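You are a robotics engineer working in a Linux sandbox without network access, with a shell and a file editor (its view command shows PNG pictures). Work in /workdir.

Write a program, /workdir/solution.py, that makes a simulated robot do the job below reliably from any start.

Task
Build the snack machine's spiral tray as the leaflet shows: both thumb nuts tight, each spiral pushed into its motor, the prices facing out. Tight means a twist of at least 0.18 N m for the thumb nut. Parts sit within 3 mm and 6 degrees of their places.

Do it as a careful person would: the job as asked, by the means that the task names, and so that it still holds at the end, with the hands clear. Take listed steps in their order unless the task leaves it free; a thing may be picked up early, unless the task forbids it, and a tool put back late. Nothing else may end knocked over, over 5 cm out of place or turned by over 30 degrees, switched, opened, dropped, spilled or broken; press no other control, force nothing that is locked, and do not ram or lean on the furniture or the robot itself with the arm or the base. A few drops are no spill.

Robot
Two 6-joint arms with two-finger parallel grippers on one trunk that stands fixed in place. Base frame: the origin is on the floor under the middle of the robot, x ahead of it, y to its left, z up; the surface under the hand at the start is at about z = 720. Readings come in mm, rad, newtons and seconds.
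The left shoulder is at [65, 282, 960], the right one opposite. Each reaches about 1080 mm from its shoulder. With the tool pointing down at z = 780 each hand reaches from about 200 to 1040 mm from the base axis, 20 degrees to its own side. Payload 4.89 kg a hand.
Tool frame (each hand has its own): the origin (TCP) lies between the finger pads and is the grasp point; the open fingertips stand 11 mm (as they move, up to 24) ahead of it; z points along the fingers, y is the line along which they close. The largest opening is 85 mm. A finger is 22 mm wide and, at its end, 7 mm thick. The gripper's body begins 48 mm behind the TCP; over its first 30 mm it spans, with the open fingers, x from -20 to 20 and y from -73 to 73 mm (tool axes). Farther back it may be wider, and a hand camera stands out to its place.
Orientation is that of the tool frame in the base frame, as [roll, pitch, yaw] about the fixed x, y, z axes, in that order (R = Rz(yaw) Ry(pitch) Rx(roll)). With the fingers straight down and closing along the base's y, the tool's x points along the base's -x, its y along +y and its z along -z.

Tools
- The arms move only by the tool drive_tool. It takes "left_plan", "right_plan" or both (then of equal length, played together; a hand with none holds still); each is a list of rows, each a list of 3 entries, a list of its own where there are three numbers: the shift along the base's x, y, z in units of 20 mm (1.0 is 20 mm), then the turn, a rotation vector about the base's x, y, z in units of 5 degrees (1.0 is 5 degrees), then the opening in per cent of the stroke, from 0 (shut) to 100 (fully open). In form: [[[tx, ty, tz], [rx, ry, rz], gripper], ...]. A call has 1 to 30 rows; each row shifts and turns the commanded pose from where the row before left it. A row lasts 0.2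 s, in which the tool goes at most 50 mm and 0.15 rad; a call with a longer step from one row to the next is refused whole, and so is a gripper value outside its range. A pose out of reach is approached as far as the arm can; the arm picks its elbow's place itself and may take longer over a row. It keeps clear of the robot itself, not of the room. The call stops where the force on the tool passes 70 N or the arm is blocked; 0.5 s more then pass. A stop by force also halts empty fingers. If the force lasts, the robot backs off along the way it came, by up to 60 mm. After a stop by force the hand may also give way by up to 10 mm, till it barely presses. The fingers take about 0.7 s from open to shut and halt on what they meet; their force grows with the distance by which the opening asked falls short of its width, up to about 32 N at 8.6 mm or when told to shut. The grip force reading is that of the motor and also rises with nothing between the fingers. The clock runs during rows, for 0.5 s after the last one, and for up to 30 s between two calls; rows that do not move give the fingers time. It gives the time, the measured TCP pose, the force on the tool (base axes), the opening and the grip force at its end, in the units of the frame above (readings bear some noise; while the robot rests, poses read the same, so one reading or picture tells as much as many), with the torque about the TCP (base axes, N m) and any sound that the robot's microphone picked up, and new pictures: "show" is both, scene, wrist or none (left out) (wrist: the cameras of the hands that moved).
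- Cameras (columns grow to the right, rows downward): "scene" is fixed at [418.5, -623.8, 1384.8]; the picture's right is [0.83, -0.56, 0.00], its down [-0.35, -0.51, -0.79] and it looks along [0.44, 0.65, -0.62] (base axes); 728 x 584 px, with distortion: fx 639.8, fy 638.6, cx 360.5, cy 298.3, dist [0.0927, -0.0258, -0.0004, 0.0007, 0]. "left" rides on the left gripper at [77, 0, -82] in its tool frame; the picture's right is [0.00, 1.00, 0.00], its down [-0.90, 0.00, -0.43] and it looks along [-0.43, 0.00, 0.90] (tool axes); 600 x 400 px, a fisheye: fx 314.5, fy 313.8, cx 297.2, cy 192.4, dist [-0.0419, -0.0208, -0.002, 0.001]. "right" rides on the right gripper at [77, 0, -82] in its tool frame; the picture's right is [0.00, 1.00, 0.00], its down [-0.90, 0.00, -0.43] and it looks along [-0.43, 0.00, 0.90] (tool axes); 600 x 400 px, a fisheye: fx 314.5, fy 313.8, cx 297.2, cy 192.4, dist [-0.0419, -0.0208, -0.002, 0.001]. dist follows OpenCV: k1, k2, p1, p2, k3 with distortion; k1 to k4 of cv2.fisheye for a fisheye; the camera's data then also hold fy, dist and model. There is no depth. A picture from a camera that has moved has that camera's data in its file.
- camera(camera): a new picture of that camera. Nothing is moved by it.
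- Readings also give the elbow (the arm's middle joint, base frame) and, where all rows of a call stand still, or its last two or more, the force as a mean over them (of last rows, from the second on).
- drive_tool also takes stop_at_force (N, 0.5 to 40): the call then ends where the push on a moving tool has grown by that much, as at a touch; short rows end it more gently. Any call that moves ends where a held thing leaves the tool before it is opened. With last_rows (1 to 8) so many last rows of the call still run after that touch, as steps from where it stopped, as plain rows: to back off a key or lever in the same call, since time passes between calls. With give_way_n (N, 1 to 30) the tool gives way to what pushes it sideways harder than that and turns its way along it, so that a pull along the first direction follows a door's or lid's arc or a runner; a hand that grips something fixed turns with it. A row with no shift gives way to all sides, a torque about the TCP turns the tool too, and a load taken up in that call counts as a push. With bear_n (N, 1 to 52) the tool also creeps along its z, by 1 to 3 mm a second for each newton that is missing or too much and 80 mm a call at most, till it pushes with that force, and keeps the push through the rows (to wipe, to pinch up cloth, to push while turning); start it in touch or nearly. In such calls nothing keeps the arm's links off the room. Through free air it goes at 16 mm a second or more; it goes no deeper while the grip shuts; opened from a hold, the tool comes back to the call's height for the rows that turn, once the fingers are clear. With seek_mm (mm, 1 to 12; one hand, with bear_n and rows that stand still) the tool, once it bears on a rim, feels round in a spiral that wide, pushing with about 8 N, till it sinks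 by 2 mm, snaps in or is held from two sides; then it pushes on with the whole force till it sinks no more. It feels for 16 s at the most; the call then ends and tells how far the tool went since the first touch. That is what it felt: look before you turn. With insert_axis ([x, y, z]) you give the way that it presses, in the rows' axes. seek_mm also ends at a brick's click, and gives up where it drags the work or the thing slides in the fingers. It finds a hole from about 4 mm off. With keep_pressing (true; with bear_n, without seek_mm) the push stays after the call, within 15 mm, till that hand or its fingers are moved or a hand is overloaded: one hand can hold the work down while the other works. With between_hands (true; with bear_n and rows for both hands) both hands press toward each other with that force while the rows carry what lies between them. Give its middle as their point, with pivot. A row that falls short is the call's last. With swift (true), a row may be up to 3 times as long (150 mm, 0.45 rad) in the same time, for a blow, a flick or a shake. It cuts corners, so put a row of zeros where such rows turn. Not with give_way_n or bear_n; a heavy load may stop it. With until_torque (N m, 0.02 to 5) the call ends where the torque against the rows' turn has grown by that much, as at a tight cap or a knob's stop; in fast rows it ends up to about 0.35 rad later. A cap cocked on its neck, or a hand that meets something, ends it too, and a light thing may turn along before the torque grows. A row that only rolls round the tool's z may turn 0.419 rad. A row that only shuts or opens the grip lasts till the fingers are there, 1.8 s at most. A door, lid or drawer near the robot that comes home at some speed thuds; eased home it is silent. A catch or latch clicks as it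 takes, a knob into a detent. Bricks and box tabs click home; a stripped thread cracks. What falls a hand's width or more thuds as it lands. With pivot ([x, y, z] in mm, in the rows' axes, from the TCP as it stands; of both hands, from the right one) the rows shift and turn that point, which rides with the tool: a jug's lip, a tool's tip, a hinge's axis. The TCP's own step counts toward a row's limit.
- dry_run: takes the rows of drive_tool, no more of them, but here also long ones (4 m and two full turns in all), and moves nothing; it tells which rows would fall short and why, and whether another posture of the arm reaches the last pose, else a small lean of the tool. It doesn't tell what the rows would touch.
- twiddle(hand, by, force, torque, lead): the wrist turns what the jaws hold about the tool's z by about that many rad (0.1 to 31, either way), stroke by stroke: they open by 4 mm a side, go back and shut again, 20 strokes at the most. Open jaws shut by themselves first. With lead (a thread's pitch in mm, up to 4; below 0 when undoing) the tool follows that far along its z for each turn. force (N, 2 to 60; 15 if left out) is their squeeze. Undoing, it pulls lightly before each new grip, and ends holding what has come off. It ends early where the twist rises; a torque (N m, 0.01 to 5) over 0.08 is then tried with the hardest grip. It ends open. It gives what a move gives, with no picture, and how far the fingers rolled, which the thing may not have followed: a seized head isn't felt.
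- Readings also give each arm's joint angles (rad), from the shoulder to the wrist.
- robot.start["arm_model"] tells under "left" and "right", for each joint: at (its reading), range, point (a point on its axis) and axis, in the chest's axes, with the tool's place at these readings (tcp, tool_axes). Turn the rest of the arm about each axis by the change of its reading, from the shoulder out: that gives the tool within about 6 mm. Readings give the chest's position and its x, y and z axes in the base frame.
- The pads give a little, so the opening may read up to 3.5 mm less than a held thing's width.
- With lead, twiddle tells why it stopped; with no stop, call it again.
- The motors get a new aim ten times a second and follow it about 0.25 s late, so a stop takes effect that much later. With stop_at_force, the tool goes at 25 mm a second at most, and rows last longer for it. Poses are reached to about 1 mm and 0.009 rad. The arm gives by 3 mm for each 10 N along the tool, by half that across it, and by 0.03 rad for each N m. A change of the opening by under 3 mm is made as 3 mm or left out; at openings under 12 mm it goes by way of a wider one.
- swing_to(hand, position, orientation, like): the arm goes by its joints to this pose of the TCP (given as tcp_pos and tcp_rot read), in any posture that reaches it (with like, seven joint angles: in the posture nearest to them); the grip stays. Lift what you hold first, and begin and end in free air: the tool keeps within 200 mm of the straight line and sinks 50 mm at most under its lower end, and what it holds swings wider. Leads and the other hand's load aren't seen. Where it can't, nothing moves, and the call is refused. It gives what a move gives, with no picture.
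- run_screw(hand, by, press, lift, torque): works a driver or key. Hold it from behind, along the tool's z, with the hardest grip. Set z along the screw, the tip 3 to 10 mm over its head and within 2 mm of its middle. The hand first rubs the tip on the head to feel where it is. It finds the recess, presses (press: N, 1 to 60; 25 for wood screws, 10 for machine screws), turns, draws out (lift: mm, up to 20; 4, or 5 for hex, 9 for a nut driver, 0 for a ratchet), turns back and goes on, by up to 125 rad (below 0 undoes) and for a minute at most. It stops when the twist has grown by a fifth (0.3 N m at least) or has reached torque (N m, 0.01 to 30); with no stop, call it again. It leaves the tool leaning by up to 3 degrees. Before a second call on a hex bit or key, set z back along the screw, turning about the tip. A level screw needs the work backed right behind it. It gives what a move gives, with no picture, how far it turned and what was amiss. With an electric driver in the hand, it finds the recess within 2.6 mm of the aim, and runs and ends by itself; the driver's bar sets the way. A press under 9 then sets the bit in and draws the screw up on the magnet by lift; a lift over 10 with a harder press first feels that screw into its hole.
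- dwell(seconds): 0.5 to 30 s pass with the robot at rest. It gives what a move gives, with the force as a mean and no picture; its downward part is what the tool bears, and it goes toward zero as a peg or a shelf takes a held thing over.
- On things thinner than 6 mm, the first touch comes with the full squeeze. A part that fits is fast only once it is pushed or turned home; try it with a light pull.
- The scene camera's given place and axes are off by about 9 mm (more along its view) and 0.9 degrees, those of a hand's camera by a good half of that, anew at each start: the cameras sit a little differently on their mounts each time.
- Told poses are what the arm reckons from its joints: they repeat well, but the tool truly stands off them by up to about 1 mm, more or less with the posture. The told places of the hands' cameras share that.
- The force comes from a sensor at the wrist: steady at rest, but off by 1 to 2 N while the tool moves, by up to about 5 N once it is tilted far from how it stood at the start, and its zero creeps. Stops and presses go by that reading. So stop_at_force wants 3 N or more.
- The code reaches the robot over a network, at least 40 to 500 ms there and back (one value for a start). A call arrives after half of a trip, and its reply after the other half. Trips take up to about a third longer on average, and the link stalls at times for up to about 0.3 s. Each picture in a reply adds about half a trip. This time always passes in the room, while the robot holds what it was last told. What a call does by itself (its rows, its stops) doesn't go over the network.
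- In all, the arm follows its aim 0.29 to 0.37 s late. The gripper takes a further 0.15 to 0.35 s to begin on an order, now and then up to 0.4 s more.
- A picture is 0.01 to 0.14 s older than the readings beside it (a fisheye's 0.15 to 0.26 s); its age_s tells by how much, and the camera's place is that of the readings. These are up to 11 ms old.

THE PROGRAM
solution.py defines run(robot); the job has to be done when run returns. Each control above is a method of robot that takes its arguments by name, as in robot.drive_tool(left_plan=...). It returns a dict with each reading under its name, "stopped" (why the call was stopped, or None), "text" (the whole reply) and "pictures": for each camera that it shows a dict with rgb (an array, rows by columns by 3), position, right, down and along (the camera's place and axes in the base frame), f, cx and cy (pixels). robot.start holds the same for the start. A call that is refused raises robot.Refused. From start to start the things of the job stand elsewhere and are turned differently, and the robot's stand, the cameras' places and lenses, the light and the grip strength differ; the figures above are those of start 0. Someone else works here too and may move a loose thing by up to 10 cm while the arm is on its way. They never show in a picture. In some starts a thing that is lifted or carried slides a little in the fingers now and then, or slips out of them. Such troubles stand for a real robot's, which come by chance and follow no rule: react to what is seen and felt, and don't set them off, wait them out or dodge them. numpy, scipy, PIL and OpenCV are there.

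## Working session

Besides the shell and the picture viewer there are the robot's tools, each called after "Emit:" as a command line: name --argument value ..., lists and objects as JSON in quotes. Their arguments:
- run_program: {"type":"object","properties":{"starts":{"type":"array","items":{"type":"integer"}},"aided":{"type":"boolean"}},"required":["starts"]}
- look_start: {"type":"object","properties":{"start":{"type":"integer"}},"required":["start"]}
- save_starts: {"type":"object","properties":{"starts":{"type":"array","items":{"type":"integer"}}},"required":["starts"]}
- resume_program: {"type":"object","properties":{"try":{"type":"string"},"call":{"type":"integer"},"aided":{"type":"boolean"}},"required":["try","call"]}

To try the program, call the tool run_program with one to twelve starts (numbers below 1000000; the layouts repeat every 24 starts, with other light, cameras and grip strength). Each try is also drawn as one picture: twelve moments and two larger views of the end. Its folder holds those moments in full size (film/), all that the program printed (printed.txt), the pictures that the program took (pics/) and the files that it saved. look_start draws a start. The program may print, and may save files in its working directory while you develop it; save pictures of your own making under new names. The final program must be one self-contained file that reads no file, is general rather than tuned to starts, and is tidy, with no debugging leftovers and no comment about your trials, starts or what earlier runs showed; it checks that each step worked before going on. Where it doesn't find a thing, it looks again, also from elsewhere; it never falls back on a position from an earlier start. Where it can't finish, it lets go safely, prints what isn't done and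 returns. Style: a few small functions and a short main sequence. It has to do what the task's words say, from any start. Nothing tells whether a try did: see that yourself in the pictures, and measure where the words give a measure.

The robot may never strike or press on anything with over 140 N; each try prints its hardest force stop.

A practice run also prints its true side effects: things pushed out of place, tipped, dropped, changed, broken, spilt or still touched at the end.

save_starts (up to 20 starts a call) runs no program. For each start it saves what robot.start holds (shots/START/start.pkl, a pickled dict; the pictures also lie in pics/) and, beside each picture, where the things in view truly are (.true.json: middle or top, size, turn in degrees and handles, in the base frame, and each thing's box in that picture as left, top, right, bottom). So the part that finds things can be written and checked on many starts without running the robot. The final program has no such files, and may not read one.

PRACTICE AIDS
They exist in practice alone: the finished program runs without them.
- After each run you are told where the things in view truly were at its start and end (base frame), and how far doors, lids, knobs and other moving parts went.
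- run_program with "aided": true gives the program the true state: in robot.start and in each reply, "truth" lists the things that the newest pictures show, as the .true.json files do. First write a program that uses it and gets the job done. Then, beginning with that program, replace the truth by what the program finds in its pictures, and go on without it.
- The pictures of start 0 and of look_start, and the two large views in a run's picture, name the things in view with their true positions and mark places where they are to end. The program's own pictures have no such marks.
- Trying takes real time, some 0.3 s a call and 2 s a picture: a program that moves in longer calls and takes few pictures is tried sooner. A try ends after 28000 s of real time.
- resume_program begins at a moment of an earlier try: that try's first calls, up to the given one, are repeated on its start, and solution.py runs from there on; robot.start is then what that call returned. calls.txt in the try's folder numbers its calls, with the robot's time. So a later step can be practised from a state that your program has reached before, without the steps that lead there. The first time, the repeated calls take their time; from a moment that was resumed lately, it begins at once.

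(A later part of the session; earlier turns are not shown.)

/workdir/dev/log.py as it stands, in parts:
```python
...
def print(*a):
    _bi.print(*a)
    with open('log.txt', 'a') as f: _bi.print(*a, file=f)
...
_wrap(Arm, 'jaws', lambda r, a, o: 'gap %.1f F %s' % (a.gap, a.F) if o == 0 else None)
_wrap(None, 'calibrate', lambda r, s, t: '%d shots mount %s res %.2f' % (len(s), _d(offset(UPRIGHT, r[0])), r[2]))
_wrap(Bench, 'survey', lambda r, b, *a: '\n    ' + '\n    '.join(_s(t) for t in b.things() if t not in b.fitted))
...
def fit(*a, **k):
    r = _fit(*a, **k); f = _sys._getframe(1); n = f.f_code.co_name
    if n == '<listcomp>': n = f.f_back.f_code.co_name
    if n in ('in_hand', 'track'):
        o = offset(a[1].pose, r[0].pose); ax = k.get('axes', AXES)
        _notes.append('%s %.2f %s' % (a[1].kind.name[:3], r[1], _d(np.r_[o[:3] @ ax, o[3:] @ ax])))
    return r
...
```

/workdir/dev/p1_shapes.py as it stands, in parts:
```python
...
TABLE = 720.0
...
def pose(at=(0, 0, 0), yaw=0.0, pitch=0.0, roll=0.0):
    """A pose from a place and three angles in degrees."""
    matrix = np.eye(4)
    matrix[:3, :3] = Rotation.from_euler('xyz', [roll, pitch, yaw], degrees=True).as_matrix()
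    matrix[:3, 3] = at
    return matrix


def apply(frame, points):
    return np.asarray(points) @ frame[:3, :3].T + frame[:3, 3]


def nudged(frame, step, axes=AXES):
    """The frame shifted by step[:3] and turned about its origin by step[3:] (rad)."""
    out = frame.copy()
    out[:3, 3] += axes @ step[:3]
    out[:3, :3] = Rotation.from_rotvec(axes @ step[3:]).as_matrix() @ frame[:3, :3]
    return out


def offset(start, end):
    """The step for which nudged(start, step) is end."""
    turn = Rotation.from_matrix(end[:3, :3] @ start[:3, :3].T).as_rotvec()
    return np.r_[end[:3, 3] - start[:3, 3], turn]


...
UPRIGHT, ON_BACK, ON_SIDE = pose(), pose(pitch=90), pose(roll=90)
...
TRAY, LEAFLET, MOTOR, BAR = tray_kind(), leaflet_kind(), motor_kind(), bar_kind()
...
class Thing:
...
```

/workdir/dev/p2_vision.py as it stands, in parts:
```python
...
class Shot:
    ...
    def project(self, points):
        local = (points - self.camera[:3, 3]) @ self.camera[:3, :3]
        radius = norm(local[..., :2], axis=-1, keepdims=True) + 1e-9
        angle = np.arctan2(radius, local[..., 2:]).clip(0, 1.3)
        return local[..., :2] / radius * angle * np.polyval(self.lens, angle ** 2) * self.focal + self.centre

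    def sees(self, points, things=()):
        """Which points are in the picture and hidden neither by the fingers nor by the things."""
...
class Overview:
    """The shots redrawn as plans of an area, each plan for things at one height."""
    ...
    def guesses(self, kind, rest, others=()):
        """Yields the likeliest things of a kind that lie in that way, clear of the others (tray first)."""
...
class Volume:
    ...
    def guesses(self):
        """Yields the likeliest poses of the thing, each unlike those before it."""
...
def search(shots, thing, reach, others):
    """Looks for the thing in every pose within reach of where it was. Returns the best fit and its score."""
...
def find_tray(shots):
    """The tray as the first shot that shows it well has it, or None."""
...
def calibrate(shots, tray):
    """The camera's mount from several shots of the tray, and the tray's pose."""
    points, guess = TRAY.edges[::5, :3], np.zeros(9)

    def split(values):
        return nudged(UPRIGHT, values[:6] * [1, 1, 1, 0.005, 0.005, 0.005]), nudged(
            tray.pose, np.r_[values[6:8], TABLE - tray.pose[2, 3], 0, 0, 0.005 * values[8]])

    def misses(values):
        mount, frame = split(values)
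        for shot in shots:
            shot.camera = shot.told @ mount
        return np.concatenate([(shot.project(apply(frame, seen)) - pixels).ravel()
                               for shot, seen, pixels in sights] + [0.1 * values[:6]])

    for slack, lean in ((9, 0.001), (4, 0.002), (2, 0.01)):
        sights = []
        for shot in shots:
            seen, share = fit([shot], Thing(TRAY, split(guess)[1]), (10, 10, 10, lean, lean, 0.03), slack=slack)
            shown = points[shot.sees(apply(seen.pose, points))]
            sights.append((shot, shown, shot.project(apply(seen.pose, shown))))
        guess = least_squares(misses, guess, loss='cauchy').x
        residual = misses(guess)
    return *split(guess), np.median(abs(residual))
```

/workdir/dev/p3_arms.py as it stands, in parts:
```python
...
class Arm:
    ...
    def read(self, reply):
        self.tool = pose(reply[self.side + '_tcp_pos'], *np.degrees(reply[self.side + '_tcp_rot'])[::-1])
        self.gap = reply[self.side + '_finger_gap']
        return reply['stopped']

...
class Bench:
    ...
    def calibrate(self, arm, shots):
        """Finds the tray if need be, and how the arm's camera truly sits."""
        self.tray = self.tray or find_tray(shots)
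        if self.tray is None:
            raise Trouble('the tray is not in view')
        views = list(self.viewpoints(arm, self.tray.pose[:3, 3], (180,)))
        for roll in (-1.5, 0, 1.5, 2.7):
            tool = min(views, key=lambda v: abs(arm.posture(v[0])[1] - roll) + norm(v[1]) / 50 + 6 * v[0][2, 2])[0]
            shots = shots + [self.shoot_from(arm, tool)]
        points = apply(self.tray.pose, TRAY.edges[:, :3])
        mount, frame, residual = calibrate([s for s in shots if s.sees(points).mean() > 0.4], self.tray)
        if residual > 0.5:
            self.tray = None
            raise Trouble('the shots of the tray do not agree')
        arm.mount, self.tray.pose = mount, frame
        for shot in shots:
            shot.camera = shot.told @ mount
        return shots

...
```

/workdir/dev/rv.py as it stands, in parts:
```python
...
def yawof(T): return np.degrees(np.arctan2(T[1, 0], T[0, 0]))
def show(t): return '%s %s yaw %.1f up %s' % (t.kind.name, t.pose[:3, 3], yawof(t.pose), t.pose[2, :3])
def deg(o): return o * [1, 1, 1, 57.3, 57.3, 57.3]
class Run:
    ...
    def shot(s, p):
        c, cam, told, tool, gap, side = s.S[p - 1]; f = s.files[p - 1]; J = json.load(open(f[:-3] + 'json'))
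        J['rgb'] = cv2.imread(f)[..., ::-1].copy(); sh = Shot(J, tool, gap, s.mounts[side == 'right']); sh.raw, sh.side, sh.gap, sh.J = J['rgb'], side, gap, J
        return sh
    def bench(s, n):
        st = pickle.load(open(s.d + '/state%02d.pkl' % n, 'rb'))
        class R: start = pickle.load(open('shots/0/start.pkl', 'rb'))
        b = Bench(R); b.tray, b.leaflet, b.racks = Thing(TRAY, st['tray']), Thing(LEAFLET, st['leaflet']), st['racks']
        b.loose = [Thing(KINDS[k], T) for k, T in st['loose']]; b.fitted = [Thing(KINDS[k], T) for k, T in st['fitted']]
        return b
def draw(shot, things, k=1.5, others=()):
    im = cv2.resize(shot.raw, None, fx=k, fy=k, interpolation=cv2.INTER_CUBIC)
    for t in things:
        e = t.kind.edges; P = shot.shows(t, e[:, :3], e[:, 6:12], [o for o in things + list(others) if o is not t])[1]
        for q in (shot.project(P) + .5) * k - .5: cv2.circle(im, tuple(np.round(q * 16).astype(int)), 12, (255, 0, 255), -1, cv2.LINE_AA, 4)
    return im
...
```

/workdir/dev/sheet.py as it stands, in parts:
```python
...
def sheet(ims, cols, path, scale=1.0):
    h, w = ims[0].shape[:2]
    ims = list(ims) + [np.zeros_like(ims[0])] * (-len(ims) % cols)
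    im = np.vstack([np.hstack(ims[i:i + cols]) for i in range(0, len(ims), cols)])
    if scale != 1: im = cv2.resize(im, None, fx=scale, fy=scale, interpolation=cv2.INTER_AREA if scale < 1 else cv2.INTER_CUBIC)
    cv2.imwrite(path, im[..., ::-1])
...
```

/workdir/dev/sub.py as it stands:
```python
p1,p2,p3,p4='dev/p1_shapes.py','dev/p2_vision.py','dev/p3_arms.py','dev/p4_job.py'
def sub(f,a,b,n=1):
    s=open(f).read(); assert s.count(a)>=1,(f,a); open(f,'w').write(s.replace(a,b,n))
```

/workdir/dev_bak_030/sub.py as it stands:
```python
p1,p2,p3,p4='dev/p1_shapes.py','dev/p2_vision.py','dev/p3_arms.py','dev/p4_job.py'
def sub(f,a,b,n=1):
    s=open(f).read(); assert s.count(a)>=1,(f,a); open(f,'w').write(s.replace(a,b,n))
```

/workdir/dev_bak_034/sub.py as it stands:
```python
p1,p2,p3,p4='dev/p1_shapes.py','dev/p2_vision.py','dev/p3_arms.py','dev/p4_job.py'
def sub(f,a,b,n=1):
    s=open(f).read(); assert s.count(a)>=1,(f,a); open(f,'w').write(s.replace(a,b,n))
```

View /tmp/s.png

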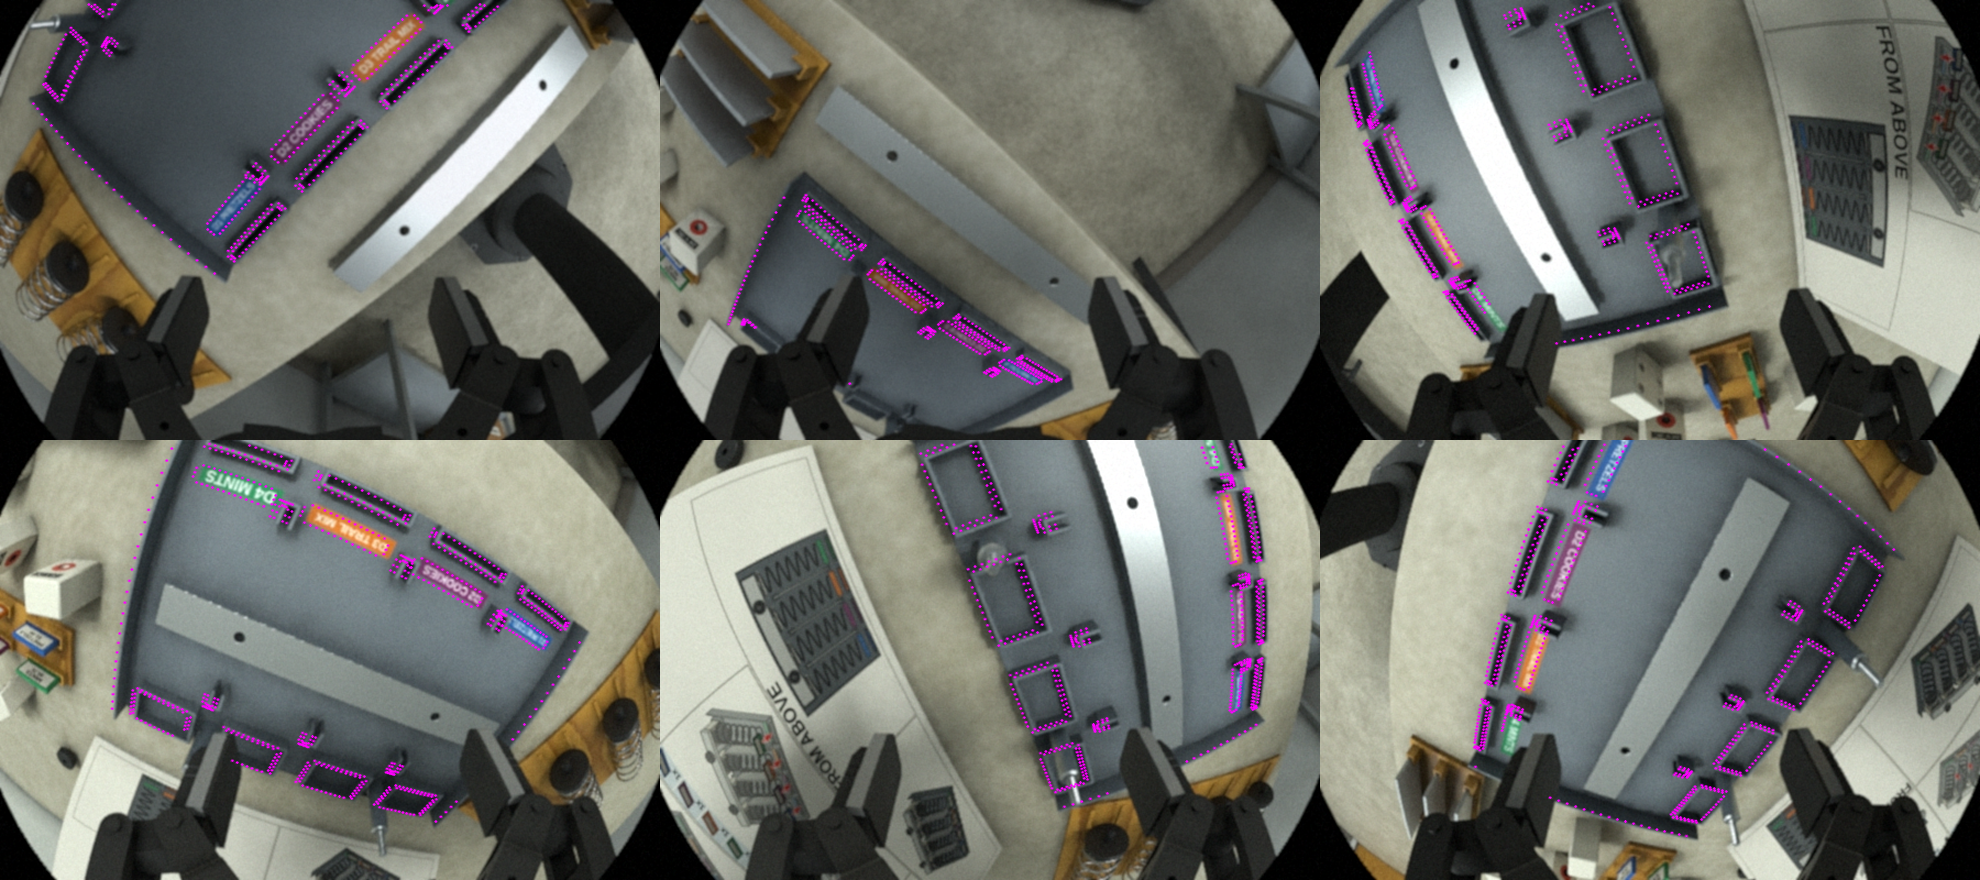

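```bash
cd /workdir && cat > /tmp/a.py <<'E'
exec(open('dev/rv.py').read())
R=Run('034_start135'); b=R.bench(0)
S=[R.shot(p) for p in range(1,11)]
for s in S: s.camera=s.told.copy()
tray=find_tray(S[:6]); print(show(tray))
ims=[]
points = apply(tray.pose, TRAY.edges[:, :3])
print([round(s.sees(points).mean(),2) for s in S])
m,f,res=calibrate([s for s in S if s.sees(points).mean()>0.4],tray)
print(deg(offset(UPRIGHT,m)),f[:3,3],yawof(f),res)
for s in S:
    s.camera=s.told@m
    t,sh=fit([s],Thing(TRAY,f),(10,10,10,.01,.01,.03),slack=2)
    t2,sh2=fit([s],Thing(TRAY,f),(10,10,10,.01,.01,.03),slack=9)
    print(sh,deg(offset(f,t.pose)),sh2,deg(offset(f,t2.pose)))
    ims.append(draw(s,[Thing(TRAY,f)],1.0))
sheet(ims,3,'/tmp/s.png')
E
python /tmp/a.py; grep -h calibrate runs/03[04]*/log.txt | cut -c1-100 | head -60
```

```text
tray [810.5  171.52 719.16] yaw 1.0 up [ 0. -0.  1.]
[np.float64(0.97), np.float64(1.0), np.float64(0.79), np.float64(0.93), np.float64(0.71), np.float64(0.45), np.float64(0.87), np.float64(0.75), np.float64(0.82), np.float64(0.85)]
[-4.26 -5.53 -3.23 -0.2  -0.23  0.42] [805.58 165.84 720.  ] 0.5307923127014731 0.18982935231356635
0.5943467647845022 [-0.43  0.28  0.43  0.09  0.18 -0.01] 0.593019406936709 [-0.44  0.29  0.43  0.07  0.17 -0.01]
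0.6711718122203479 [-0.24  0.4   0.1  -0.02 -0.18 -0.01] 0.6706381281673385 [-0.25  0.4   0.07 -0.02 -0.19 -0.01]
0.5558032065732886 [ 0.41 -0.91 -0.67 -0.07 -0.11  0.04] 0.5549062640007122 [ 0.38 -0.77 -0.46 -0.04 -0.13  0.07]
0.524190005827597 [-0.18  0.97  0.92 -0.1   0.11 -0.03] 0.5218345031744467 [-0.41  1.71  1.4  -0.19  0.24 -0.05]
0.5661326274687 [-0.06 -0.49 -0.56 -0.06 -0.13 -0.  ] 0.5694009126957905 [-0.08 -0.47 -0.63 -0.08 -0.16 -0.03]
0.47103928957415575 [-0.98  3.68  3.07 -0.42 -0.07 -0.24] 0.4636715702734813 [-3.39 14.35 12.68  0.89  0.02  0.01]
0.4995900980646699 [-0.09  0.13  0.52  0.02  0.18 -0.06] 0.6482087297012122 [-0.14 -7.17  0.38 -0.02 -0.02 -0.01]
0.7136595443641562 [ 0.45 -0.44 -0.07 -0.03 -0.31  0.07] 0.7125854786183361 [ 0.45 -0.43 -0.06 -0.03 -0.31  0.07]
0.41056965252545996 [ 1.43  1.22 -3.15  0.83 -1.44 -0.48] 0.7346405172490332 [-6.2   0.17 -0.13  0.14 -0.22  0.01]
0.40877035932599987 [-0.26 -1.95 -2.82  0.68 -0.99 -0.37] 0.6866590312811569 [-7.19 -3.15 -0.19  0.23 -0.16  0.05]
  41 c21 p10 calibrate 10 shots mount [ 1.4  1.   7.7  0.2  0.1 -0.1] res 0.14 
  81 c40 p19 calibrate 8 shots mount [ 2.1  0.2  3.6  0.1  0.1 -0.1] res 0.09 
  44 c21 p10 calibrate 9 shots mount [-6.   1.7 10.3 -0.1 -0.4  0.1] res 0.11 
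  87 c40 p19 calibrate 8 shots mount [-4.6 -0.3 -4.2 -0.3 -0.  -0.2] res 0.13 
  34 c21 p10 calibrate 10 shots mount [ 1.5  0.9 -7.3 -0.1  0.2  0.5] res 0.14 
  68 c40 p19 calibrate 8 shots mount [-1.4 -1.8  1.9  0.5  0.2 -0.2] res 0.20 
  36 c21 p10 calibrate 9 shots mount [-0.5  2.1  7.4 -0.3 -0.1  0.7] res 0.16 
  71 c40 p19 calibrate 8 shots mount [ 1.3  2.5 -4.4 -0.2 -0.2  0.6] res 0.23 
  34 c21 p10 calibrate 9 shots mount [-3.7  2.3 -1.1  0.4  0.5  0.1] res 0.20 
  68 c40 p19 calibrate 8 shots mount [ 1.8  2.7 -3.9 -0.7  0.7  0.6] res 0.19 
  43 c21 p10 calibrate 10 shots mount [-1.7 -0.9 10.2 -0.3  0.6  0. ] res 0.17 
  87 c40 p19 calibrate 8 shots mount [-4.2  2.  -8.1  0.1 -0.2  0.1] res 0.19 
  39 c21 p10 calibrate 10 shots mount [ 2.4 -0.3  3.   0.1  0.5 -0. ] res 0.15 
  77 c40 p19 calibrate 8 shots mount [  3.2  -2.3 -18.3   0.    0.2  -0.2] res 0.16 
  35 c21 p10 calibrate 10 shots mount [-4.  -1.3 -1.5  0.2  0.4 -0.2] res 0.14 
  71 c40 p19 calibrate 8 shots mount [ 7.5 -1.3 -8.2 -0.3 -0.8  0.1] res 0.19 
  34 c21 p10 calibrate 9 shots mount [-6.1  6.9 -1.8 -0.4  0.4  0.1] res 0.17 
  68 c40 p19 calibrate 8 shots mount [ 3.7 -0.6  1.4 -0.2  0.5 -0.2] res 0.26 
  37 c21 p10 calibrate 9 shots mount [ 0.5 -3.5 -4.2  0.4  0.3 -0.2] res 0.19 
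  72 c40 p19 calibrate 8 shots mount [ 0.3 -0.6  1.7  0.6  0.1 -0.6] res 0.15 
  35 c21 p10 calibrate 10 shots mount [ 4.2  4.5 -8.2 -0.   0.1 -0.6] res 0.12 
  69 c40 p19 calibrate 8 shots mount [ 3.1 -3.7 -3.2  0.2  0.   0.5] res 0.16 
  38 c21 p10 calibrate 10 shots mount [-5.7  3.9  9.  -0.3 -0.1 -0.8] res 0.15 
  75 c40 p19 calibrate 8 shots mount [ 1.   2.2  1.9 -0.2 -0.3  0.4] res 0.15 
  34 c21 p10 calibrate 9 shots mount [ 3.8  4.4 16.6 -0.1 -0.   0.2] res 0.11 
  68 c40 p19 calibrate 8 shots mount [ 2.9 -4.   5.2  0.4 -0.3  0.2] res 0.15 
  35 c21 p10 calibrate 9 shots mount [ 1.4 -9.3 -4.3 -0.4 -0.1 -0.3] res 0.19 
  70 c40 p19 calibrate 8 shots mount [ 3.9  2.5  8.1 -0.2  0.2 -0. ] res 0.15 
  35 c21 p10 calibrate 9 shots mount [-3.3 -0.5  9.  -0.2  0.8 -0.3] res 0.26 
  70 c40 p19 calibrate 8 shots mount [-1.2 -3.1  3.6  0.  -0.4  0.5] res 0.24 
  35 c21 p10 calibrate 10 shots mount [  2.3   2.3 -10.5  -0.   -0.2  -0.3] res 0.16 
  70 c40 p19 calibrate 8 shots mount [ 3.4 -2.9  0.1 -0.3  0.1  0.3] res 0.16 
  35 c21 p10 calibrate 10 shots mount [-5.7  4.5 -7.7 -0.1  0.1 -0.4] res 0.11 
  70 c40 p19 calibrate 8 shots mount [ 1.   1.3  2.6  0.2 -0.1 -0.6] res 0.11 
  38 c21 p10 calibrate 10 shots mount [-2.   2.7 -6.4  0.1 -0.2 -0.2] res 0.14 
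  76 c40 p19 calibrate 8 shots mount [0.3 2.5 4.  0.  0.7 0.1] res 0.13 
  38 c21 p10 calibrate 10 shots mount [-5.6  3.7 -5.6 -0.4  0.2 -0.3] res 0.20 
  76 c40 p19 calibrate 8 shots mount [ 0.1 -0.3 -0.7  0.  -0.3  0.7] res 0.16 
  34 c21 p10 calibrate 9 shots mount [ 2.6  2.4  3.1 -0.5 -0.1  0.5] res 0.20 
  67 c40 p19 calibrate 8 shots mount [-2.5 -1.3  0.4 -0.4  0.4  0.4] res 0.15 
  38 c21 p10 calibrate 10 shots mount [-4.3 -5.5 -3.2 -0.2 -0.2  0.4] res 0.19 
  75 c40 p19 calibrate 8 shots mount [ 3.8 -1.4 -6.4  0.2  0.1  0. ] res 0.12 
  35 c21 p10 calibrate 10 shots mount [-0.8  1.6  0.2 -0.1  0.9 -0.4] res 0.24 
  70 c40 p19 calibrate 8 shots mount [-4.6  2.8 -6.1 -0.4  0.  -0.2] res 0.21 
  41 c21 p10 calibrate 10 shots mount [ 1.3 -5.2 -3.1 -0.   0.2 -0.1] res 0.15 
  82 c40 p19 calibrate 8 shots mount [-2.3  2.8  5.8  0.  -0.1 -0.1] res 0.11 
  40 c21 p10 calibrate 9 shots mount [ 5.3 -0.3  9.   0.5 -0.1  0.1] res 0.25 
  80 c40 p19 calibrate 8 shots mount [ 0.5  4.4  6.3 -0.1 -0.2 -0.6] res 0.24 
```

```bash
cd /workdir && cat > /tmp/a.py <<'E'
exec(open('dev/rv.py').read())
R=Run('034_start135'); b=R.bench(0)
S=[R.shot(p) for p in range(1,11)]
for s in S: s.camera=s.told.copy()
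t0=time.time(); tray=find_tray(S[:6]); print(show(tray), time.time()-t0)
for s in S:
    t0=time.time()
    a,sa=fit([s],Thing(TRAY,tray.pose),(10,10,10,.001,.001,.03),slack=9); t1=time.time()
    g=next(Overview([s]).guesses(TRAY,UPRIGHT)); t2=time.time()
    c,sc=fit([s],g,(10,10,10,.001,.001,.03),slack=8)
    d,sd=fit([s],Thing(TRAY,tray.pose),(10,10,10,.001,.001,.03),slack=16)
    print('%.2f'%sa,deg(offset(tray.pose,a.pose))[[0,1,2,5]],'%.2f'%sc,deg(offset(tray.pose,c.pose))[[0,1,2,5]],'%.2f'%sd,deg(offset(tray.pose,d.pose))[[0,1,2,5]],'%.2f %.2f'%(t1-t0,t2-t1))
E
python /tmp/a.py; ls runs | grep -c .; ls runs/*/shots.pkl | wc -l
```

```text
tray [810.5  171.52 719.16] yaw 1.0 up [ 0. -0.  1.] 2.792112350463867
0.57 [ 0.42  1.04 -0.45 -0.01] 0.57 [ 0.37  1.06 -0.38  0.01] 0.58 [ 0.43  1.04 -0.6  -0.01] 0.03 2.70
0.67 [ 0.01  0.   -0.01  0.  ] 0.67 [ 0.   -0.    0.02  0.01] 0.67 [-0.01  0.   -0.01  0.  ] 0.03 2.67
0.55 [ 2.62 -0.04 -1.29  0.09] 0.55 [ 2.51  0.1  -1.08  0.1 ] 0.39 [-0.69  2.83  1.68  0.58] 0.03 2.69
0.53 [ 3.49  0.44 -0.24  0.04] 0.53 [ 3.6   0.08 -0.39  0.06] 0.52 [ 2.97  2.43  0.67 -0.12] 0.03 2.63
0.56 [ 2.07 -1.59 -0.26  0.01] 0.56 [ 2.06 -1.54 -0.16  0.02] 0.51 [ 1.68 -0.12  1.02 -0.1 ] 0.02 2.62
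0.44 [ 0.14 12.14 13.55  0.12] 0.32 [ 4.64 14.74 13.16  2.66] 0.40 [-0.84 22.23 17.67 -0.38] 0.02 2.58
0.40 [-2.21 -3.    0.54 -0.04] 0.66 [ -2.02 -19.7    0.36   0.04] 0.31 [-1.5  -8.35  1.46 -0.33] 0.04 2.67
0.71 [ 2.29 -3.26  0.06  0.06] 0.71 [ 2.29 -3.27  0.1   0.07] 0.71 [ 2.32 -3.23 -0.01  0.05] 0.03 2.63
0.32 [-7.05  2.   -2.09 -0.4 ] 0.73 [-13.89   1.05  -0.05   0.05] 0.70 [-13.83   1.05  -0.09   0.06] 0.03 2.59
0.27 [-7.32 -5.4   0.25 -0.31] 0.68 [-18.71  -6.16  -0.23   0.09] 0.29 [-14.52  -5.85   2.89  -0.69] 0.03 2.63
111
83
```

```bash
cd /workdir && cat > /tmp/cal.py <<'E'
exec(open('dev/rv.py').read())
old=calibrate
def calibrate(shots, tray):
    points, guess = TRAY.edges[::5, :3], np.zeros(9)

    def split(values):
        return nudged(UPRIGHT, values[:6] * [1, 1, 1, 0.005, 0.005, 0.005]), nudged(
            tray.pose, np.r_[values[6:8], TABLE - tray.pose[2, 3], 0, 0, 0.005 * values[8]])

    def misses(values):
        mount, frame = split(values)
        for shot in shots:
            shot.camera = shot.told @ mount
        return [(shot.project(apply(frame, seen)) - pixels).ravel() for shot, seen, pixels in sights]

    for reach, slack, lean in ((3, 6, 0.001), (1, 4, 0.002), (0, 2, 0.01)):
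        starts = [pose((x, y, 0)) @ split(guess)[1] for x, y in product(10 * np.arange(-reach, reach + 1), repeat=2)]
        sights = []
        for shot in shots:
            seen, share = max((fit([shot], Thing(TRAY, start), (10, 10, 10, lean, lean, 0.03), slack=slack)
                               for start in starts), key=lambda f: f[1])
            shown = points[shot.sees(apply(seen.pose, points))]
            sights.append((shot, shown, shot.project(apply(seen.pose, shown))))
        guess = least_squares(lambda values: np.concatenate(misses(values) + [0.1 * values[:6]]), guess,
                              loss='soft_l1' if reach == 3 else 'cauchy').x
        residuals = [np.median(abs(miss)) for miss in misses(guess)]
    return *split(guess), np.array(residuals)
import multiprocessing as mp
def one(d):
    try: R=Run(d)
    except Exception as e: return d+' x'
    out=[]
    T=Thing(TRAY,R.bench(0).tray.pose)
    rng=np.random.default_rng(abs(hash(d))%1000)
    for side,ps in (('left',range(1,11)),('right',range(11,20))):
        S=[R.shot(p) for p in ps]
        if any(s.side!=side for s in S): return d+' other'
        for s in S: s.camera=s.told.copy()
        if side=='left': tray=find_tray(S[:6])
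        else: tray=Thing(TRAY,fl)
        points = apply(tray.pose, TRAY.edges[:, :3])
        U=[s for s in S if s.sees(points).mean()>0.4]
        t0=time.time(); m,f,res=calibrate(U,tray); dt=time.time()-t0; fl=f
        out.append('%s %s d %s worst %s %.0fs'%(side[0],deg(offset(UPRIGHT,m)),deg(offset(R.mounts[side=='right'],m))[:3],np.sort(res)[::-1][:3],dt))
    return d[5:]+'\n  '+'\n  '.join(out)
if __name__=='__main__':
    np.set_printoptions(precision=1)
    with mp.Pool(2) as P:
        for r in P.imap(one,sorted(glob.glob('runs/034*'))+sorted(glob.glob('runs/030*'))): print(r,flush=True)
E
OMP_NUM_THREADS=1 OPENBLAS_NUM_THREADS=1 timeout 570 python /tmp/cal.py
```

```text
034_start120
  l [ 3.8  4.4 16.6 -0.1 -0.   0.2] d [-0. -0. -0.] worst [0.3 0.2 0.2] 13s
  r [ 2.9 -4.   5.2  0.4 -0.3  0.2] d [-0. -0.  0.] worst [0.2 0.2 0.2] 12s
034_start121
  l [ 1.4 -9.3 -4.3 -0.4 -0.1 -0.3] d [ 0. -0.  0.] worst [0.3 0.2 0.2] 13s
  r [ 3.9  2.5  8.1 -0.2  0.2 -0. ] d [ 0. -0.  0.] worst [0.3 0.2 0.2] 12s
034_start124
  l [-3.3 -0.5  9.  -0.2  0.8 -0.3] d [ 0. -0. -0.] worst [0.4 0.3 0.3] 13s
  r [-1.3 -3.1  3.6  0.  -0.4  0.5] d [-0. -0. -0.] worst [0.3 0.3 0.3] 12s
034_start126
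  l [  2.2   2.3 -10.5  -0.   -0.2  -0.3] d [-0. -0. -0.] worst [0.2 0.2 0.2] 15s
  r [ 3.4 -2.9  0.1 -0.3  0.1  0.3] d [ 0. -0.  0.] worst [0.4 0.3 0.2] 12s
034_start129
  l [-5.7  4.5 -7.7 -0.1  0.1 -0.4] d [-0.  0. -0.] worst [0.2 0.1 0.1] 15s
  r [ 1.   1.3  2.6  0.2 -0.1 -0.6] d [-0. -0. -0.] worst [0.3 0.2 0.2] 11s
034_start130
  l [-2.   2.7 -6.4  0.2 -0.2 -0.2] d [-0.  0.  0.] worst [0.3 0.2 0.2] 15s
  r [0.3 2.5 4.  0.  0.7 0.1] d [ 0. -0.  0.] worst [0.2 0.2 0.2] 12s
034_start133
  l [-5.6  3.7 -5.6 -0.4  0.2 -0.3] d [ 0. -0. -0.] worst [0.3 0.3 0.3] 15s
  r [ 0.2 -0.3 -0.7  0.  -0.3  0.7] d [0. 0. 0.] worst [0.3 0.2 0.2] 11s
034_start134
  l [ 2.6  2.4  3.1 -0.5 -0.1  0.5] d [ 0.  0. -0.] worst [0.4 0.3 0.3] 12s
  r [-2.5 -1.3  0.4 -0.4  0.4  0.4] d [ 0.  0. -0.] worst [0.3 0.2 0.2] 11s
034_start135
  l [-8.5 -7.1 -4.2 -0.1 -0.2  0.5] d [-4.2 -1.6 -1. ] worst [0.4 0.2 0.2] 15s
  r [ 3.8 -1.3 -6.4  0.2  0.1  0. ] d [ 0.  0. -0.] worst [0.3 0.2 0.2] 12s
034_start138
  l [-0.8  1.6  0.2 -0.1  0.9 -0.4] d [-0.  0. -0.] worst [1.1 0.4 0.3] 15s
  r [-4.6  2.8 -6.1 -0.4  0.  -0.2] d [-0.  0.  0.] worst [0.4 0.3 0.3] 12s
034_start139
  l [ 1.3 -5.2 -3.1 -0.   0.2 -0.1] d [ 0. -0.  0.] worst [0.2 0.2 0.2] 15s
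  r [-2.3  2.8  5.8  0.  -0.1 -0.1] d [-0. -0. -0.] worst [0.2 0.1 0.1] 12s
034_start143
  l [ 5.4 -0.3  9.   0.5 -0.1  0.1] d [ 0.  0. -0.] worst [0.4 0.3 0.3] 13s
  r [ 0.4  4.4  6.3 -0.1 -0.2 -0.6] d [-0.  0. -0.] worst [0.4 0.3 0.3] 12s
030_start101
  l [ 1.4  1.   7.7  0.2  0.1 -0.1] d [-0.  0.  0.] worst [0.3 0.2 0.2] 15s
  r [ 2.1  0.2  3.6  0.1  0.1 -0.1] d [-0.  0. -0.] worst [0.1 0.1 0.1] 12s
030_start103
  l [-6.   1.7 10.3 -0.1 -0.4  0.1] d [ 0.  0. -0.] worst [0.2 0.2 0.1] 13s
  r [-4.6 -0.3 -4.2 -0.3 -0.  -0.2] d [ 0.  0. -0.] worst [0.2 0.2 0.2] 12s
030_start104
  l [ 1.5  0.9 -7.3 -0.1  0.2  0.5] d [0. 0. 0.] worst [0.2 0.2 0.2] 15s
  r [-1.4 -1.8  1.9  0.5  0.2 -0.2] d [ 0. -0.  0.] worst [0.7 0.3 0.3] 12s
030_start107
  l [-0.5  2.1  7.4 -0.3 -0.1  0.7] d [ 0. -0. -0.] worst [0.3 0.2 0.2] 13s
  r [ 1.3  2.5 -4.5 -0.2 -0.2  0.6] d [-0.  0. -0.] worst [0.5 0.3 0.3] 11s
030_start110
  l [-3.6  2.3 -1.1  0.4  0.5  0. ] d [ 0.  0. -0.] worst [0.4 0.3 0.2] 13s
  r [ 1.8  2.7 -3.9 -0.7  0.7  0.6] d [-0. -0.  0.] worst [0.3 0.2 0.2] 12s
030_start112
  l [-1.7 -0.9 10.2 -0.3  0.6  0. ] d [0. 0. 0.] worst [0.2 0.2 0.2] 15s
  r [-4.2  2.1 -8.1  0.1 -0.2  0.1] d [ 0.  0. -0.] worst [0.3 0.2 0.2] 12s
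030_start113
  l [ 2.4 -0.3  3.   0.1  0.5 -0. ] d [ 0.  0. -0.] worst [0.3 0.2 0.2] 15s
  r [  3.2  -2.3 -18.3   0.    0.2  -0.2] d [-0. -0. -0.] worst [0.3 0.3 0.2] 11s
030_start118
  l [-4.  -1.3 -1.5  0.2  0.4 -0.2] d [ 0. -0.  0.] worst [0.2 0.2 0.2] 15s
  r [ 7.5 -1.3 -8.2 -0.3 -0.8  0.1] d [-0.  0.  0.] worst [0.3 0.3 0.3] 11s
030_start96
  l [-6.1  6.9 -1.8 -0.4  0.4  0.1] d [ 0.  0. -0.] worst [0.2 0.2 0.2] 13s
  r [ 3.7 -0.6  1.4 -0.2  0.5 -0.2] d [-0.  0.  0.] worst [0.4 0.3 0.3] 12s
030_start97
  l [ 0.5 -3.5 -4.2  0.4  0.4 -0.2] d [-0. -0.  0.] worst [0.3 0.3 0.3] 13s
  r [ 0.2 -0.6  1.7  0.6  0.1 -0.6] d [-0.  0.  0.] worst [0.3 0.2 0.2] 12s
030_start98
  l [ 4.2  4.5 -8.2 -0.   0.1 -0.6] d [-0.  0.  0.] worst [0.2 0.2 0.2] 14s
  r [ 3.1 -3.7 -3.2  0.2  0.   0.5] d [-0.  0.  0.] worst [0.4 0.3 0.2] 12s
030_start99
  l [-5.7  3.9  9.  -0.3 -0.1 -0.8] d [-0.  0. -0.] worst [0.3 0.2 0.2] 14s
  r [ 1.   2.2  1.9 -0.2 -0.3  0.4] d [-0.  0.  0.] worst [0.3 0.3 0.2] 12s
```

```bash
cd /workdir && cat > /tmp/e.py <<'E'
exec(open('dev/sub.py').read())
sub(p2,'''    """The camera's mount from several shots of the tray, and the tray's pose."""
''','''    """The camera's mount from several shots of the tray, the tray's pose, and each shot's miss in pixels."""
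''')
sub(p2,'''        return np.concatenate([(shot.project(apply(frame, seen)) - pixels).ravel()
                               for shot, seen, pixels in sights] + [0.1 * values[:6]])

    for slack, lean in ((9, 0.001), (4, 0.002), (2, 0.01)):
        sights = []
        for shot in shots:
            seen, share = fit([shot], Thing(TRAY, split(guess)[1]), (10, 10, 10, lean, lean, 0.03), slack=slack)
            shown = points[shot.sees(apply(seen.pose, points))]
            sights.append((shot, shown, shot.project(apply(seen.pose, shown))))
        guess = least_squares(misses, guess, loss='cauchy').x
        residual = misses(guess)
    return *split(guess), np.median(abs(residual))
''','''        return [(shot.project(apply(frame, seen)) - pixels).ravel() for shot, seen, pixels in sights]

    for reach, slack, lean, loss in ((30, 6, 0.001, 'soft_l1'), (10, 4, 0.002, 'cauchy'), (0, 2, 0.01, 'cauchy')):
        shifts, sights = [pose((x, y, 0)) for x, y in product(range(-reach, reach + 1, 10), repeat=2)], []
        for shot in shots:
            seen, _ = max((fit([shot], Thing(TRAY, shift @ split(guess)[1]), (10, 10, 10, lean, lean, 0.03), (), slack)
                           for shift in shifts), key=lambda f: f[1])
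            shown = points[shot.sees(apply(seen.pose, points))]
            sights.append((shot, shown, shot.project(apply(seen.pose, shown))))
        guess = least_squares(lambda values: np.concatenate(misses(values) + [0.1 * values[:6]]), guess, loss=loss).x
        residuals = np.array([np.median(abs(miss)) for miss in misses(guess)])
    return *split(guess), residuals
''')
sub(p3,'''        mount, frame, residual = calibrate([s for s in shots if s.sees(points).mean() > 0.4], self.tray)
        if residual > 0.5:
''','''        mount, frame, residuals = calibrate([s for s in shots if s.sees(points).mean() > 0.4], self.tray)
        if (residuals > 0.9).sum() > 1:
''')
E
python /tmp/e.py; sed -i "s/res %.2f' % (len(s), _d(offset(UPRIGHT, r\[0\])), r\[2\])/res %s' % (len(s), _d(offset(UPRIGHT, r[0])), r[2])/" dev/log.py; grep -n "'calibrate'" dev/log.py
for s in 124 134; do echo == $s; grep -n "inspect\|=== install blue\|examine (blue" runs/034_start$s/log.txt | tail -62 | cut -c1-170 | grep -i "tag"; done
```

```text
45:_wrap(None, 'calibrate', lambda r, s, t: '%d shots mount %s res %s' % (len(s), _d(offset(UPRIGHT, r[0])), r[2]))
== 124
327:1814 c677 p183 === install blue tag [-108.   112.5   22. ]
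328:1834 c682 p185 examine (blue tag[827.6 -90.2 743.7] y-3.0 up1.00, 0.59) moved [-0.3 -0.7  0.2  0.   0.  -0.1]
339:1883 c709 p190 examine (blue tag[587.3 234.4 742.2] y1.3 up1.00, 0.60) moved [ 0.2 -0.2 -0.5  0.  -0.  -0. ]
392:2078 c807 p216 inspect (blue tag[587.  235.2 741.8] y1.6 up1.00, 0.00) moved [0. 0. 0. 0. 0. 0.]
393:2078 c807 p216 inspect (purple tag[588.8 160.  741. ] y1.1 up1.00, 0.40) moved [-0.3 -0.2 -0.8  0.   0.  -0.4]
394:2078 c807 p216 inspect (orange tag[591.2  85.1 741.2] y1.2 up1.00, 0.38) moved [ 0.1 -0.1 -0.6  0.   0.  -0.3]
395:2078 c807 p216 inspect (green tag[593.    9.9 741.6] y0.2 up1.00, 0.56) moved [-0.2 -0.4 -0.2 -0.   0.  -1.4]
396:2078 c807 p216 === install blue tag [-108.   112.5   22. ]
398:2095 c811 p218 examine (blue tag[587.3 234.9 741.6] y1.7 up1.00, 0.58) moved [ 0.3 -0.3 -0.3  0.   0.   0.2]
407:2110 c819 p222 inspect (purple tag[588.7 159.7 740.9] y1.0 up1.00, 0.40) moved [-0.7 -0.5 -0.7  0.   0.  -0.6]
408:2110 c819 p222 inspect (orange tag[591.2  84.8 741. ] y1.2 up1.00, 0.38) moved [-0.2 -0.4 -0.5  0.   0.  -0.3]
409:2110 c819 p222 inspect (green tag[593.    9.9 741.5] y0.0 up1.00, 0.55) moved [-0.5 -0.3 -0.1 -0.   0.  -1.5]
410:2110 c819 p222 inspect (blue tag[587.3 235.2 741.5] y1.6 up1.00, 0.00) moved [0. 0. 0. 0. 0. 0.]
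411:2110 c819 p222 === install blue tag [-108.   112.5   22. ]
413:2125 c823 p224 examine (blue tag[587.1 235.3 741.5] y1.8 up1.00, 0.51) moved [ 0.4 -0.1 -0.3  0.   0.   0.3]
422:2142 c831 p228 inspect (purple tag[588.5 159.9 740.8] y1.5 up1.00, 0.40) moved [-0.8  0.  -0.7  0.   0.  -0.1]
423:2142 c831 p228 inspect (orange tag[591.2  85.  741.1] y1.3 up1.00, 0.39) moved [-0.2  0.1 -0.5  0.   0.  -0.3]
424:2142 c831 p228 inspect (green tag[592.9   9.6 741.5] y0.2 up1.00, 0.54) moved [-0.6 -0.3 -0.1 -0.   0.  -1.4]
425:2142 c831 p228 inspect (blue tag[587.2 234.9 741.5] y1.6 up1.00, 0.00) moved [0. 0. 0. 0. 0. 0.]
426:2142 c831 p228 === install blue tag [-108.   112.5   22. ]
428:2157 c835 p230 examine (blue tag[587.1 234.9 741.2] y1.7 up1.00, 0.54) moved [ 0.3 -0.3 -0.5  0.   0.   0.2]
437:2174 c843 p234 inspect (purple tag[588.5 159.8 740.8] y1.0 up1.00, 0.41) moved [-0.6 -0.1 -0.6  0.   0.  -0.6]
438:2174 c843 p234 inspect (orange tag[591.2  85.1 741. ] y1.4 up1.00, 0.36) moved [-0.   0.2 -0.4  0.  -0.  -0.2]
439:2174 c843 p234 inspect (green tag[593.    9.7 741.3] y0.2 up1.00, 0.55) moved [-0.3 -0.2 -0.1 -0.   0.  -1.4]
440:2174 c843 p234 inspect (blue tag[587.1 234.9 741.4] y1.6 up1.00, 0.00) moved [0. 0. 0. 0. 0. 0.]
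== 134
381:1909 c798 p224 === install blue tag [-108.   112.5   22. ]
382:1925 c802 p226 examine (blue tag[ 816.9 -105.1  743.7] y2.4 up1.00, 0.57) moved [-0.8 -0.2  1.  -0.  -0.  -0.2]
393:1973 c824 p231 examine (blue tag[595.8 236.7 742. ] y-2.7 up1.00, 0.60) moved [-0.   0.2 -0.6  0.   0.  -0.2]
441:2157 c921 p256 inspect (blue tag[596.1 235.7 741.8] y-2.5 up1.00, 0.00) moved [0. 0. 0. 0. 0. 0.]
442:2157 c921 p256 inspect (purple tag[592.8 160.5 741.3] y-2.1 up1.00, 0.63) moved [-0.  -0.3 -0.5  0.   0.   0.4]
443:2157 c921 p256 inspect (orange tag[590.   85.7 741.5] y-2.4 up1.00, 0.51) moved [ 0.4 -0.2 -0.4 -0.   0.   0.1]
444:2157 c921 p256 inspect (green tag[586.1  11.3 742. ] y-2.4 up1.00, 0.49) moved [-0.2  0.3 -0.  -0.  -0.   0.1]
445:2157 c921 p256 === install blue tag [-108.   112.5   22. ]
447:2175 c925 p258 examine (blue tag[596.3 235.9 741.7] y-2.5 up1.00, 0.59) moved [ 0.1  0.1 -0.4  0.  -0.  -0.1]
456:2196 c933 p262 inspect (purple tag[593.  160.3 741.4] y-2.5 up1.00, 0.63) moved [ 0.  -0.4 -0.6  0.   0.   0.1]
457:2196 c933 p262 inspect (orange tag[590.   85.5 741.4] y-2.5 up1.00, 0.51) moved [ 0.3 -0.3 -0.7  0.  -0.   0. ]
458:2196 c933 p262 inspect (green tag[585.9  10.6 741.9] y-3.4 up1.00, 0.42) moved [-0.5 -0.2 -0.2 -0.  -0.  -0.9]
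459:2196 c933 p262 inspect (blue tag[596.3 235.6 742. ] y-2.5 up1.00, 0.00) moved [0. 0. 0. 0. 0. 0.]
460:2196 c933 p262 === install blue tag [-108.   112.5   22. ]
462:2214 c937 p264 examine (blue tag[596.1 235.9 741.7] y-2.5 up1.00, 0.59) moved [ 0.2  0.1 -0.5  0.   0.   0. ]
471:2235 c945 p268 inspect (purple tag[592.9 160.3 741.4] y-2.0 up1.00, 0.62) moved [-0.1 -0.5 -0.7 -0.   0.   0.5]
472:2235 c945 p268 inspect (orange tag[590.1  85.6 741.5] y-2.4 up1.00, 0.49) moved [ 0.4 -0.2 -0.7  0.  -0.   0.1]
473:2235 c945 p268 inspect (green tag[586.1  10.7 741.9] y-3.1 up1.00, 0.44) moved [-0.3 -0.3 -0.3 -0.  -0.  -0.5]
474:2235 c945 p268 inspect (blue tag[596.3 235.7 742. ] y-2.5 up1.00, 0.00) moved [0. 0. 0. 0. 0. 0.]
475:2235 c945 p268 === install blue tag [-108.   112.5   22. ]
477:2253 c949 p270 examine (blue tag[596.1 235.8 741.8] y-2.3 up1.00, 0.58) moved [ 0.1  0.1 -0.5 -0.  -0.   0.1]
486:2274 c957 p274 inspect (purple tag[593.  160.2 741.6] y-2.0 up1.00, 0.63) moved [-0.  -0.4 -0.5 -0.   0.   0.5]
487:2274 c957 p274 inspect (orange tag[590.2  85.5 741.7] y-2.4 up1.00, 0.50) moved [ 0.4 -0.2 -0.4 -0.   0.   0.1]
488:2274 c957 p274 inspect (green tag[586.2  10.7 742.1] y-3.2 up1.00, 0.43) moved [-0.2 -0.1 -0.1 -0.  -0.  -0.7]
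489:2274 c957 p274 inspect (blue tag[596.3 235.6 742. ] y-2.5 up1.00, 0.00) moved [0. 0. 0. 0. 0. 0.]
```

```bash
cd /workdir && grep -h "inspect" runs/034*/log.txt | python -c "
import sys,re,numpy as np,collections
D=collections.defaultdict(list)
for l in sys.stdin:
    m=re.search(r'inspect \((.*?)\[.*, ([\d.]+)\) moved \[(.*?)\]',l)
    if m: D[m.group(1)].append([float(m.group(2))]+[float(x) for x in m.group(3).split()])
np.set_printoptions(precision=2,suppress=True,linewidth=150)
for k,v in D.items():
    v=np.array(v); d=np.linalg.norm(v[:,1:4],axis=1)
    print(k,len(v),'score',np.percentile(v[:,0],[0,5,25,50]),'dist',np.percentile(d,[50,75,95,100]),'alarms',((v[:,0]<.33)|(d>1.8)).sum())
"
```

```text
motor 44 score [0.55 0.57 0.61 0.63] dist [0.39 0.64 0.83 1.35] alarms 0
spiral 156 score [0.41 0.48 0.54 0.58] dist [0.76 1.04 1.53 2.81] alarms 3
divider 84 score [0.61 0.64 0.7  0.74] dist [0.5  0.65 0.99 1.22] alarms 0
blue tag 17 score [0.   0.   0.   0.53] dist [0.14 0.54 0.91 1.18] alarms 8
purple tag 17 score [0.4  0.4  0.49 0.6 ] dist [0.76 0.85 1.07 1.11] alarms 0
orange tag 17 score [0.36 0.38 0.47 0.5 ] dist [0.6  0.71 1.02 1.12] alarms 0
green tag 17 score [0.42 0.43 0.53 0.55] dist [0.52 0.59 0.8  0.86] alarms 0
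```

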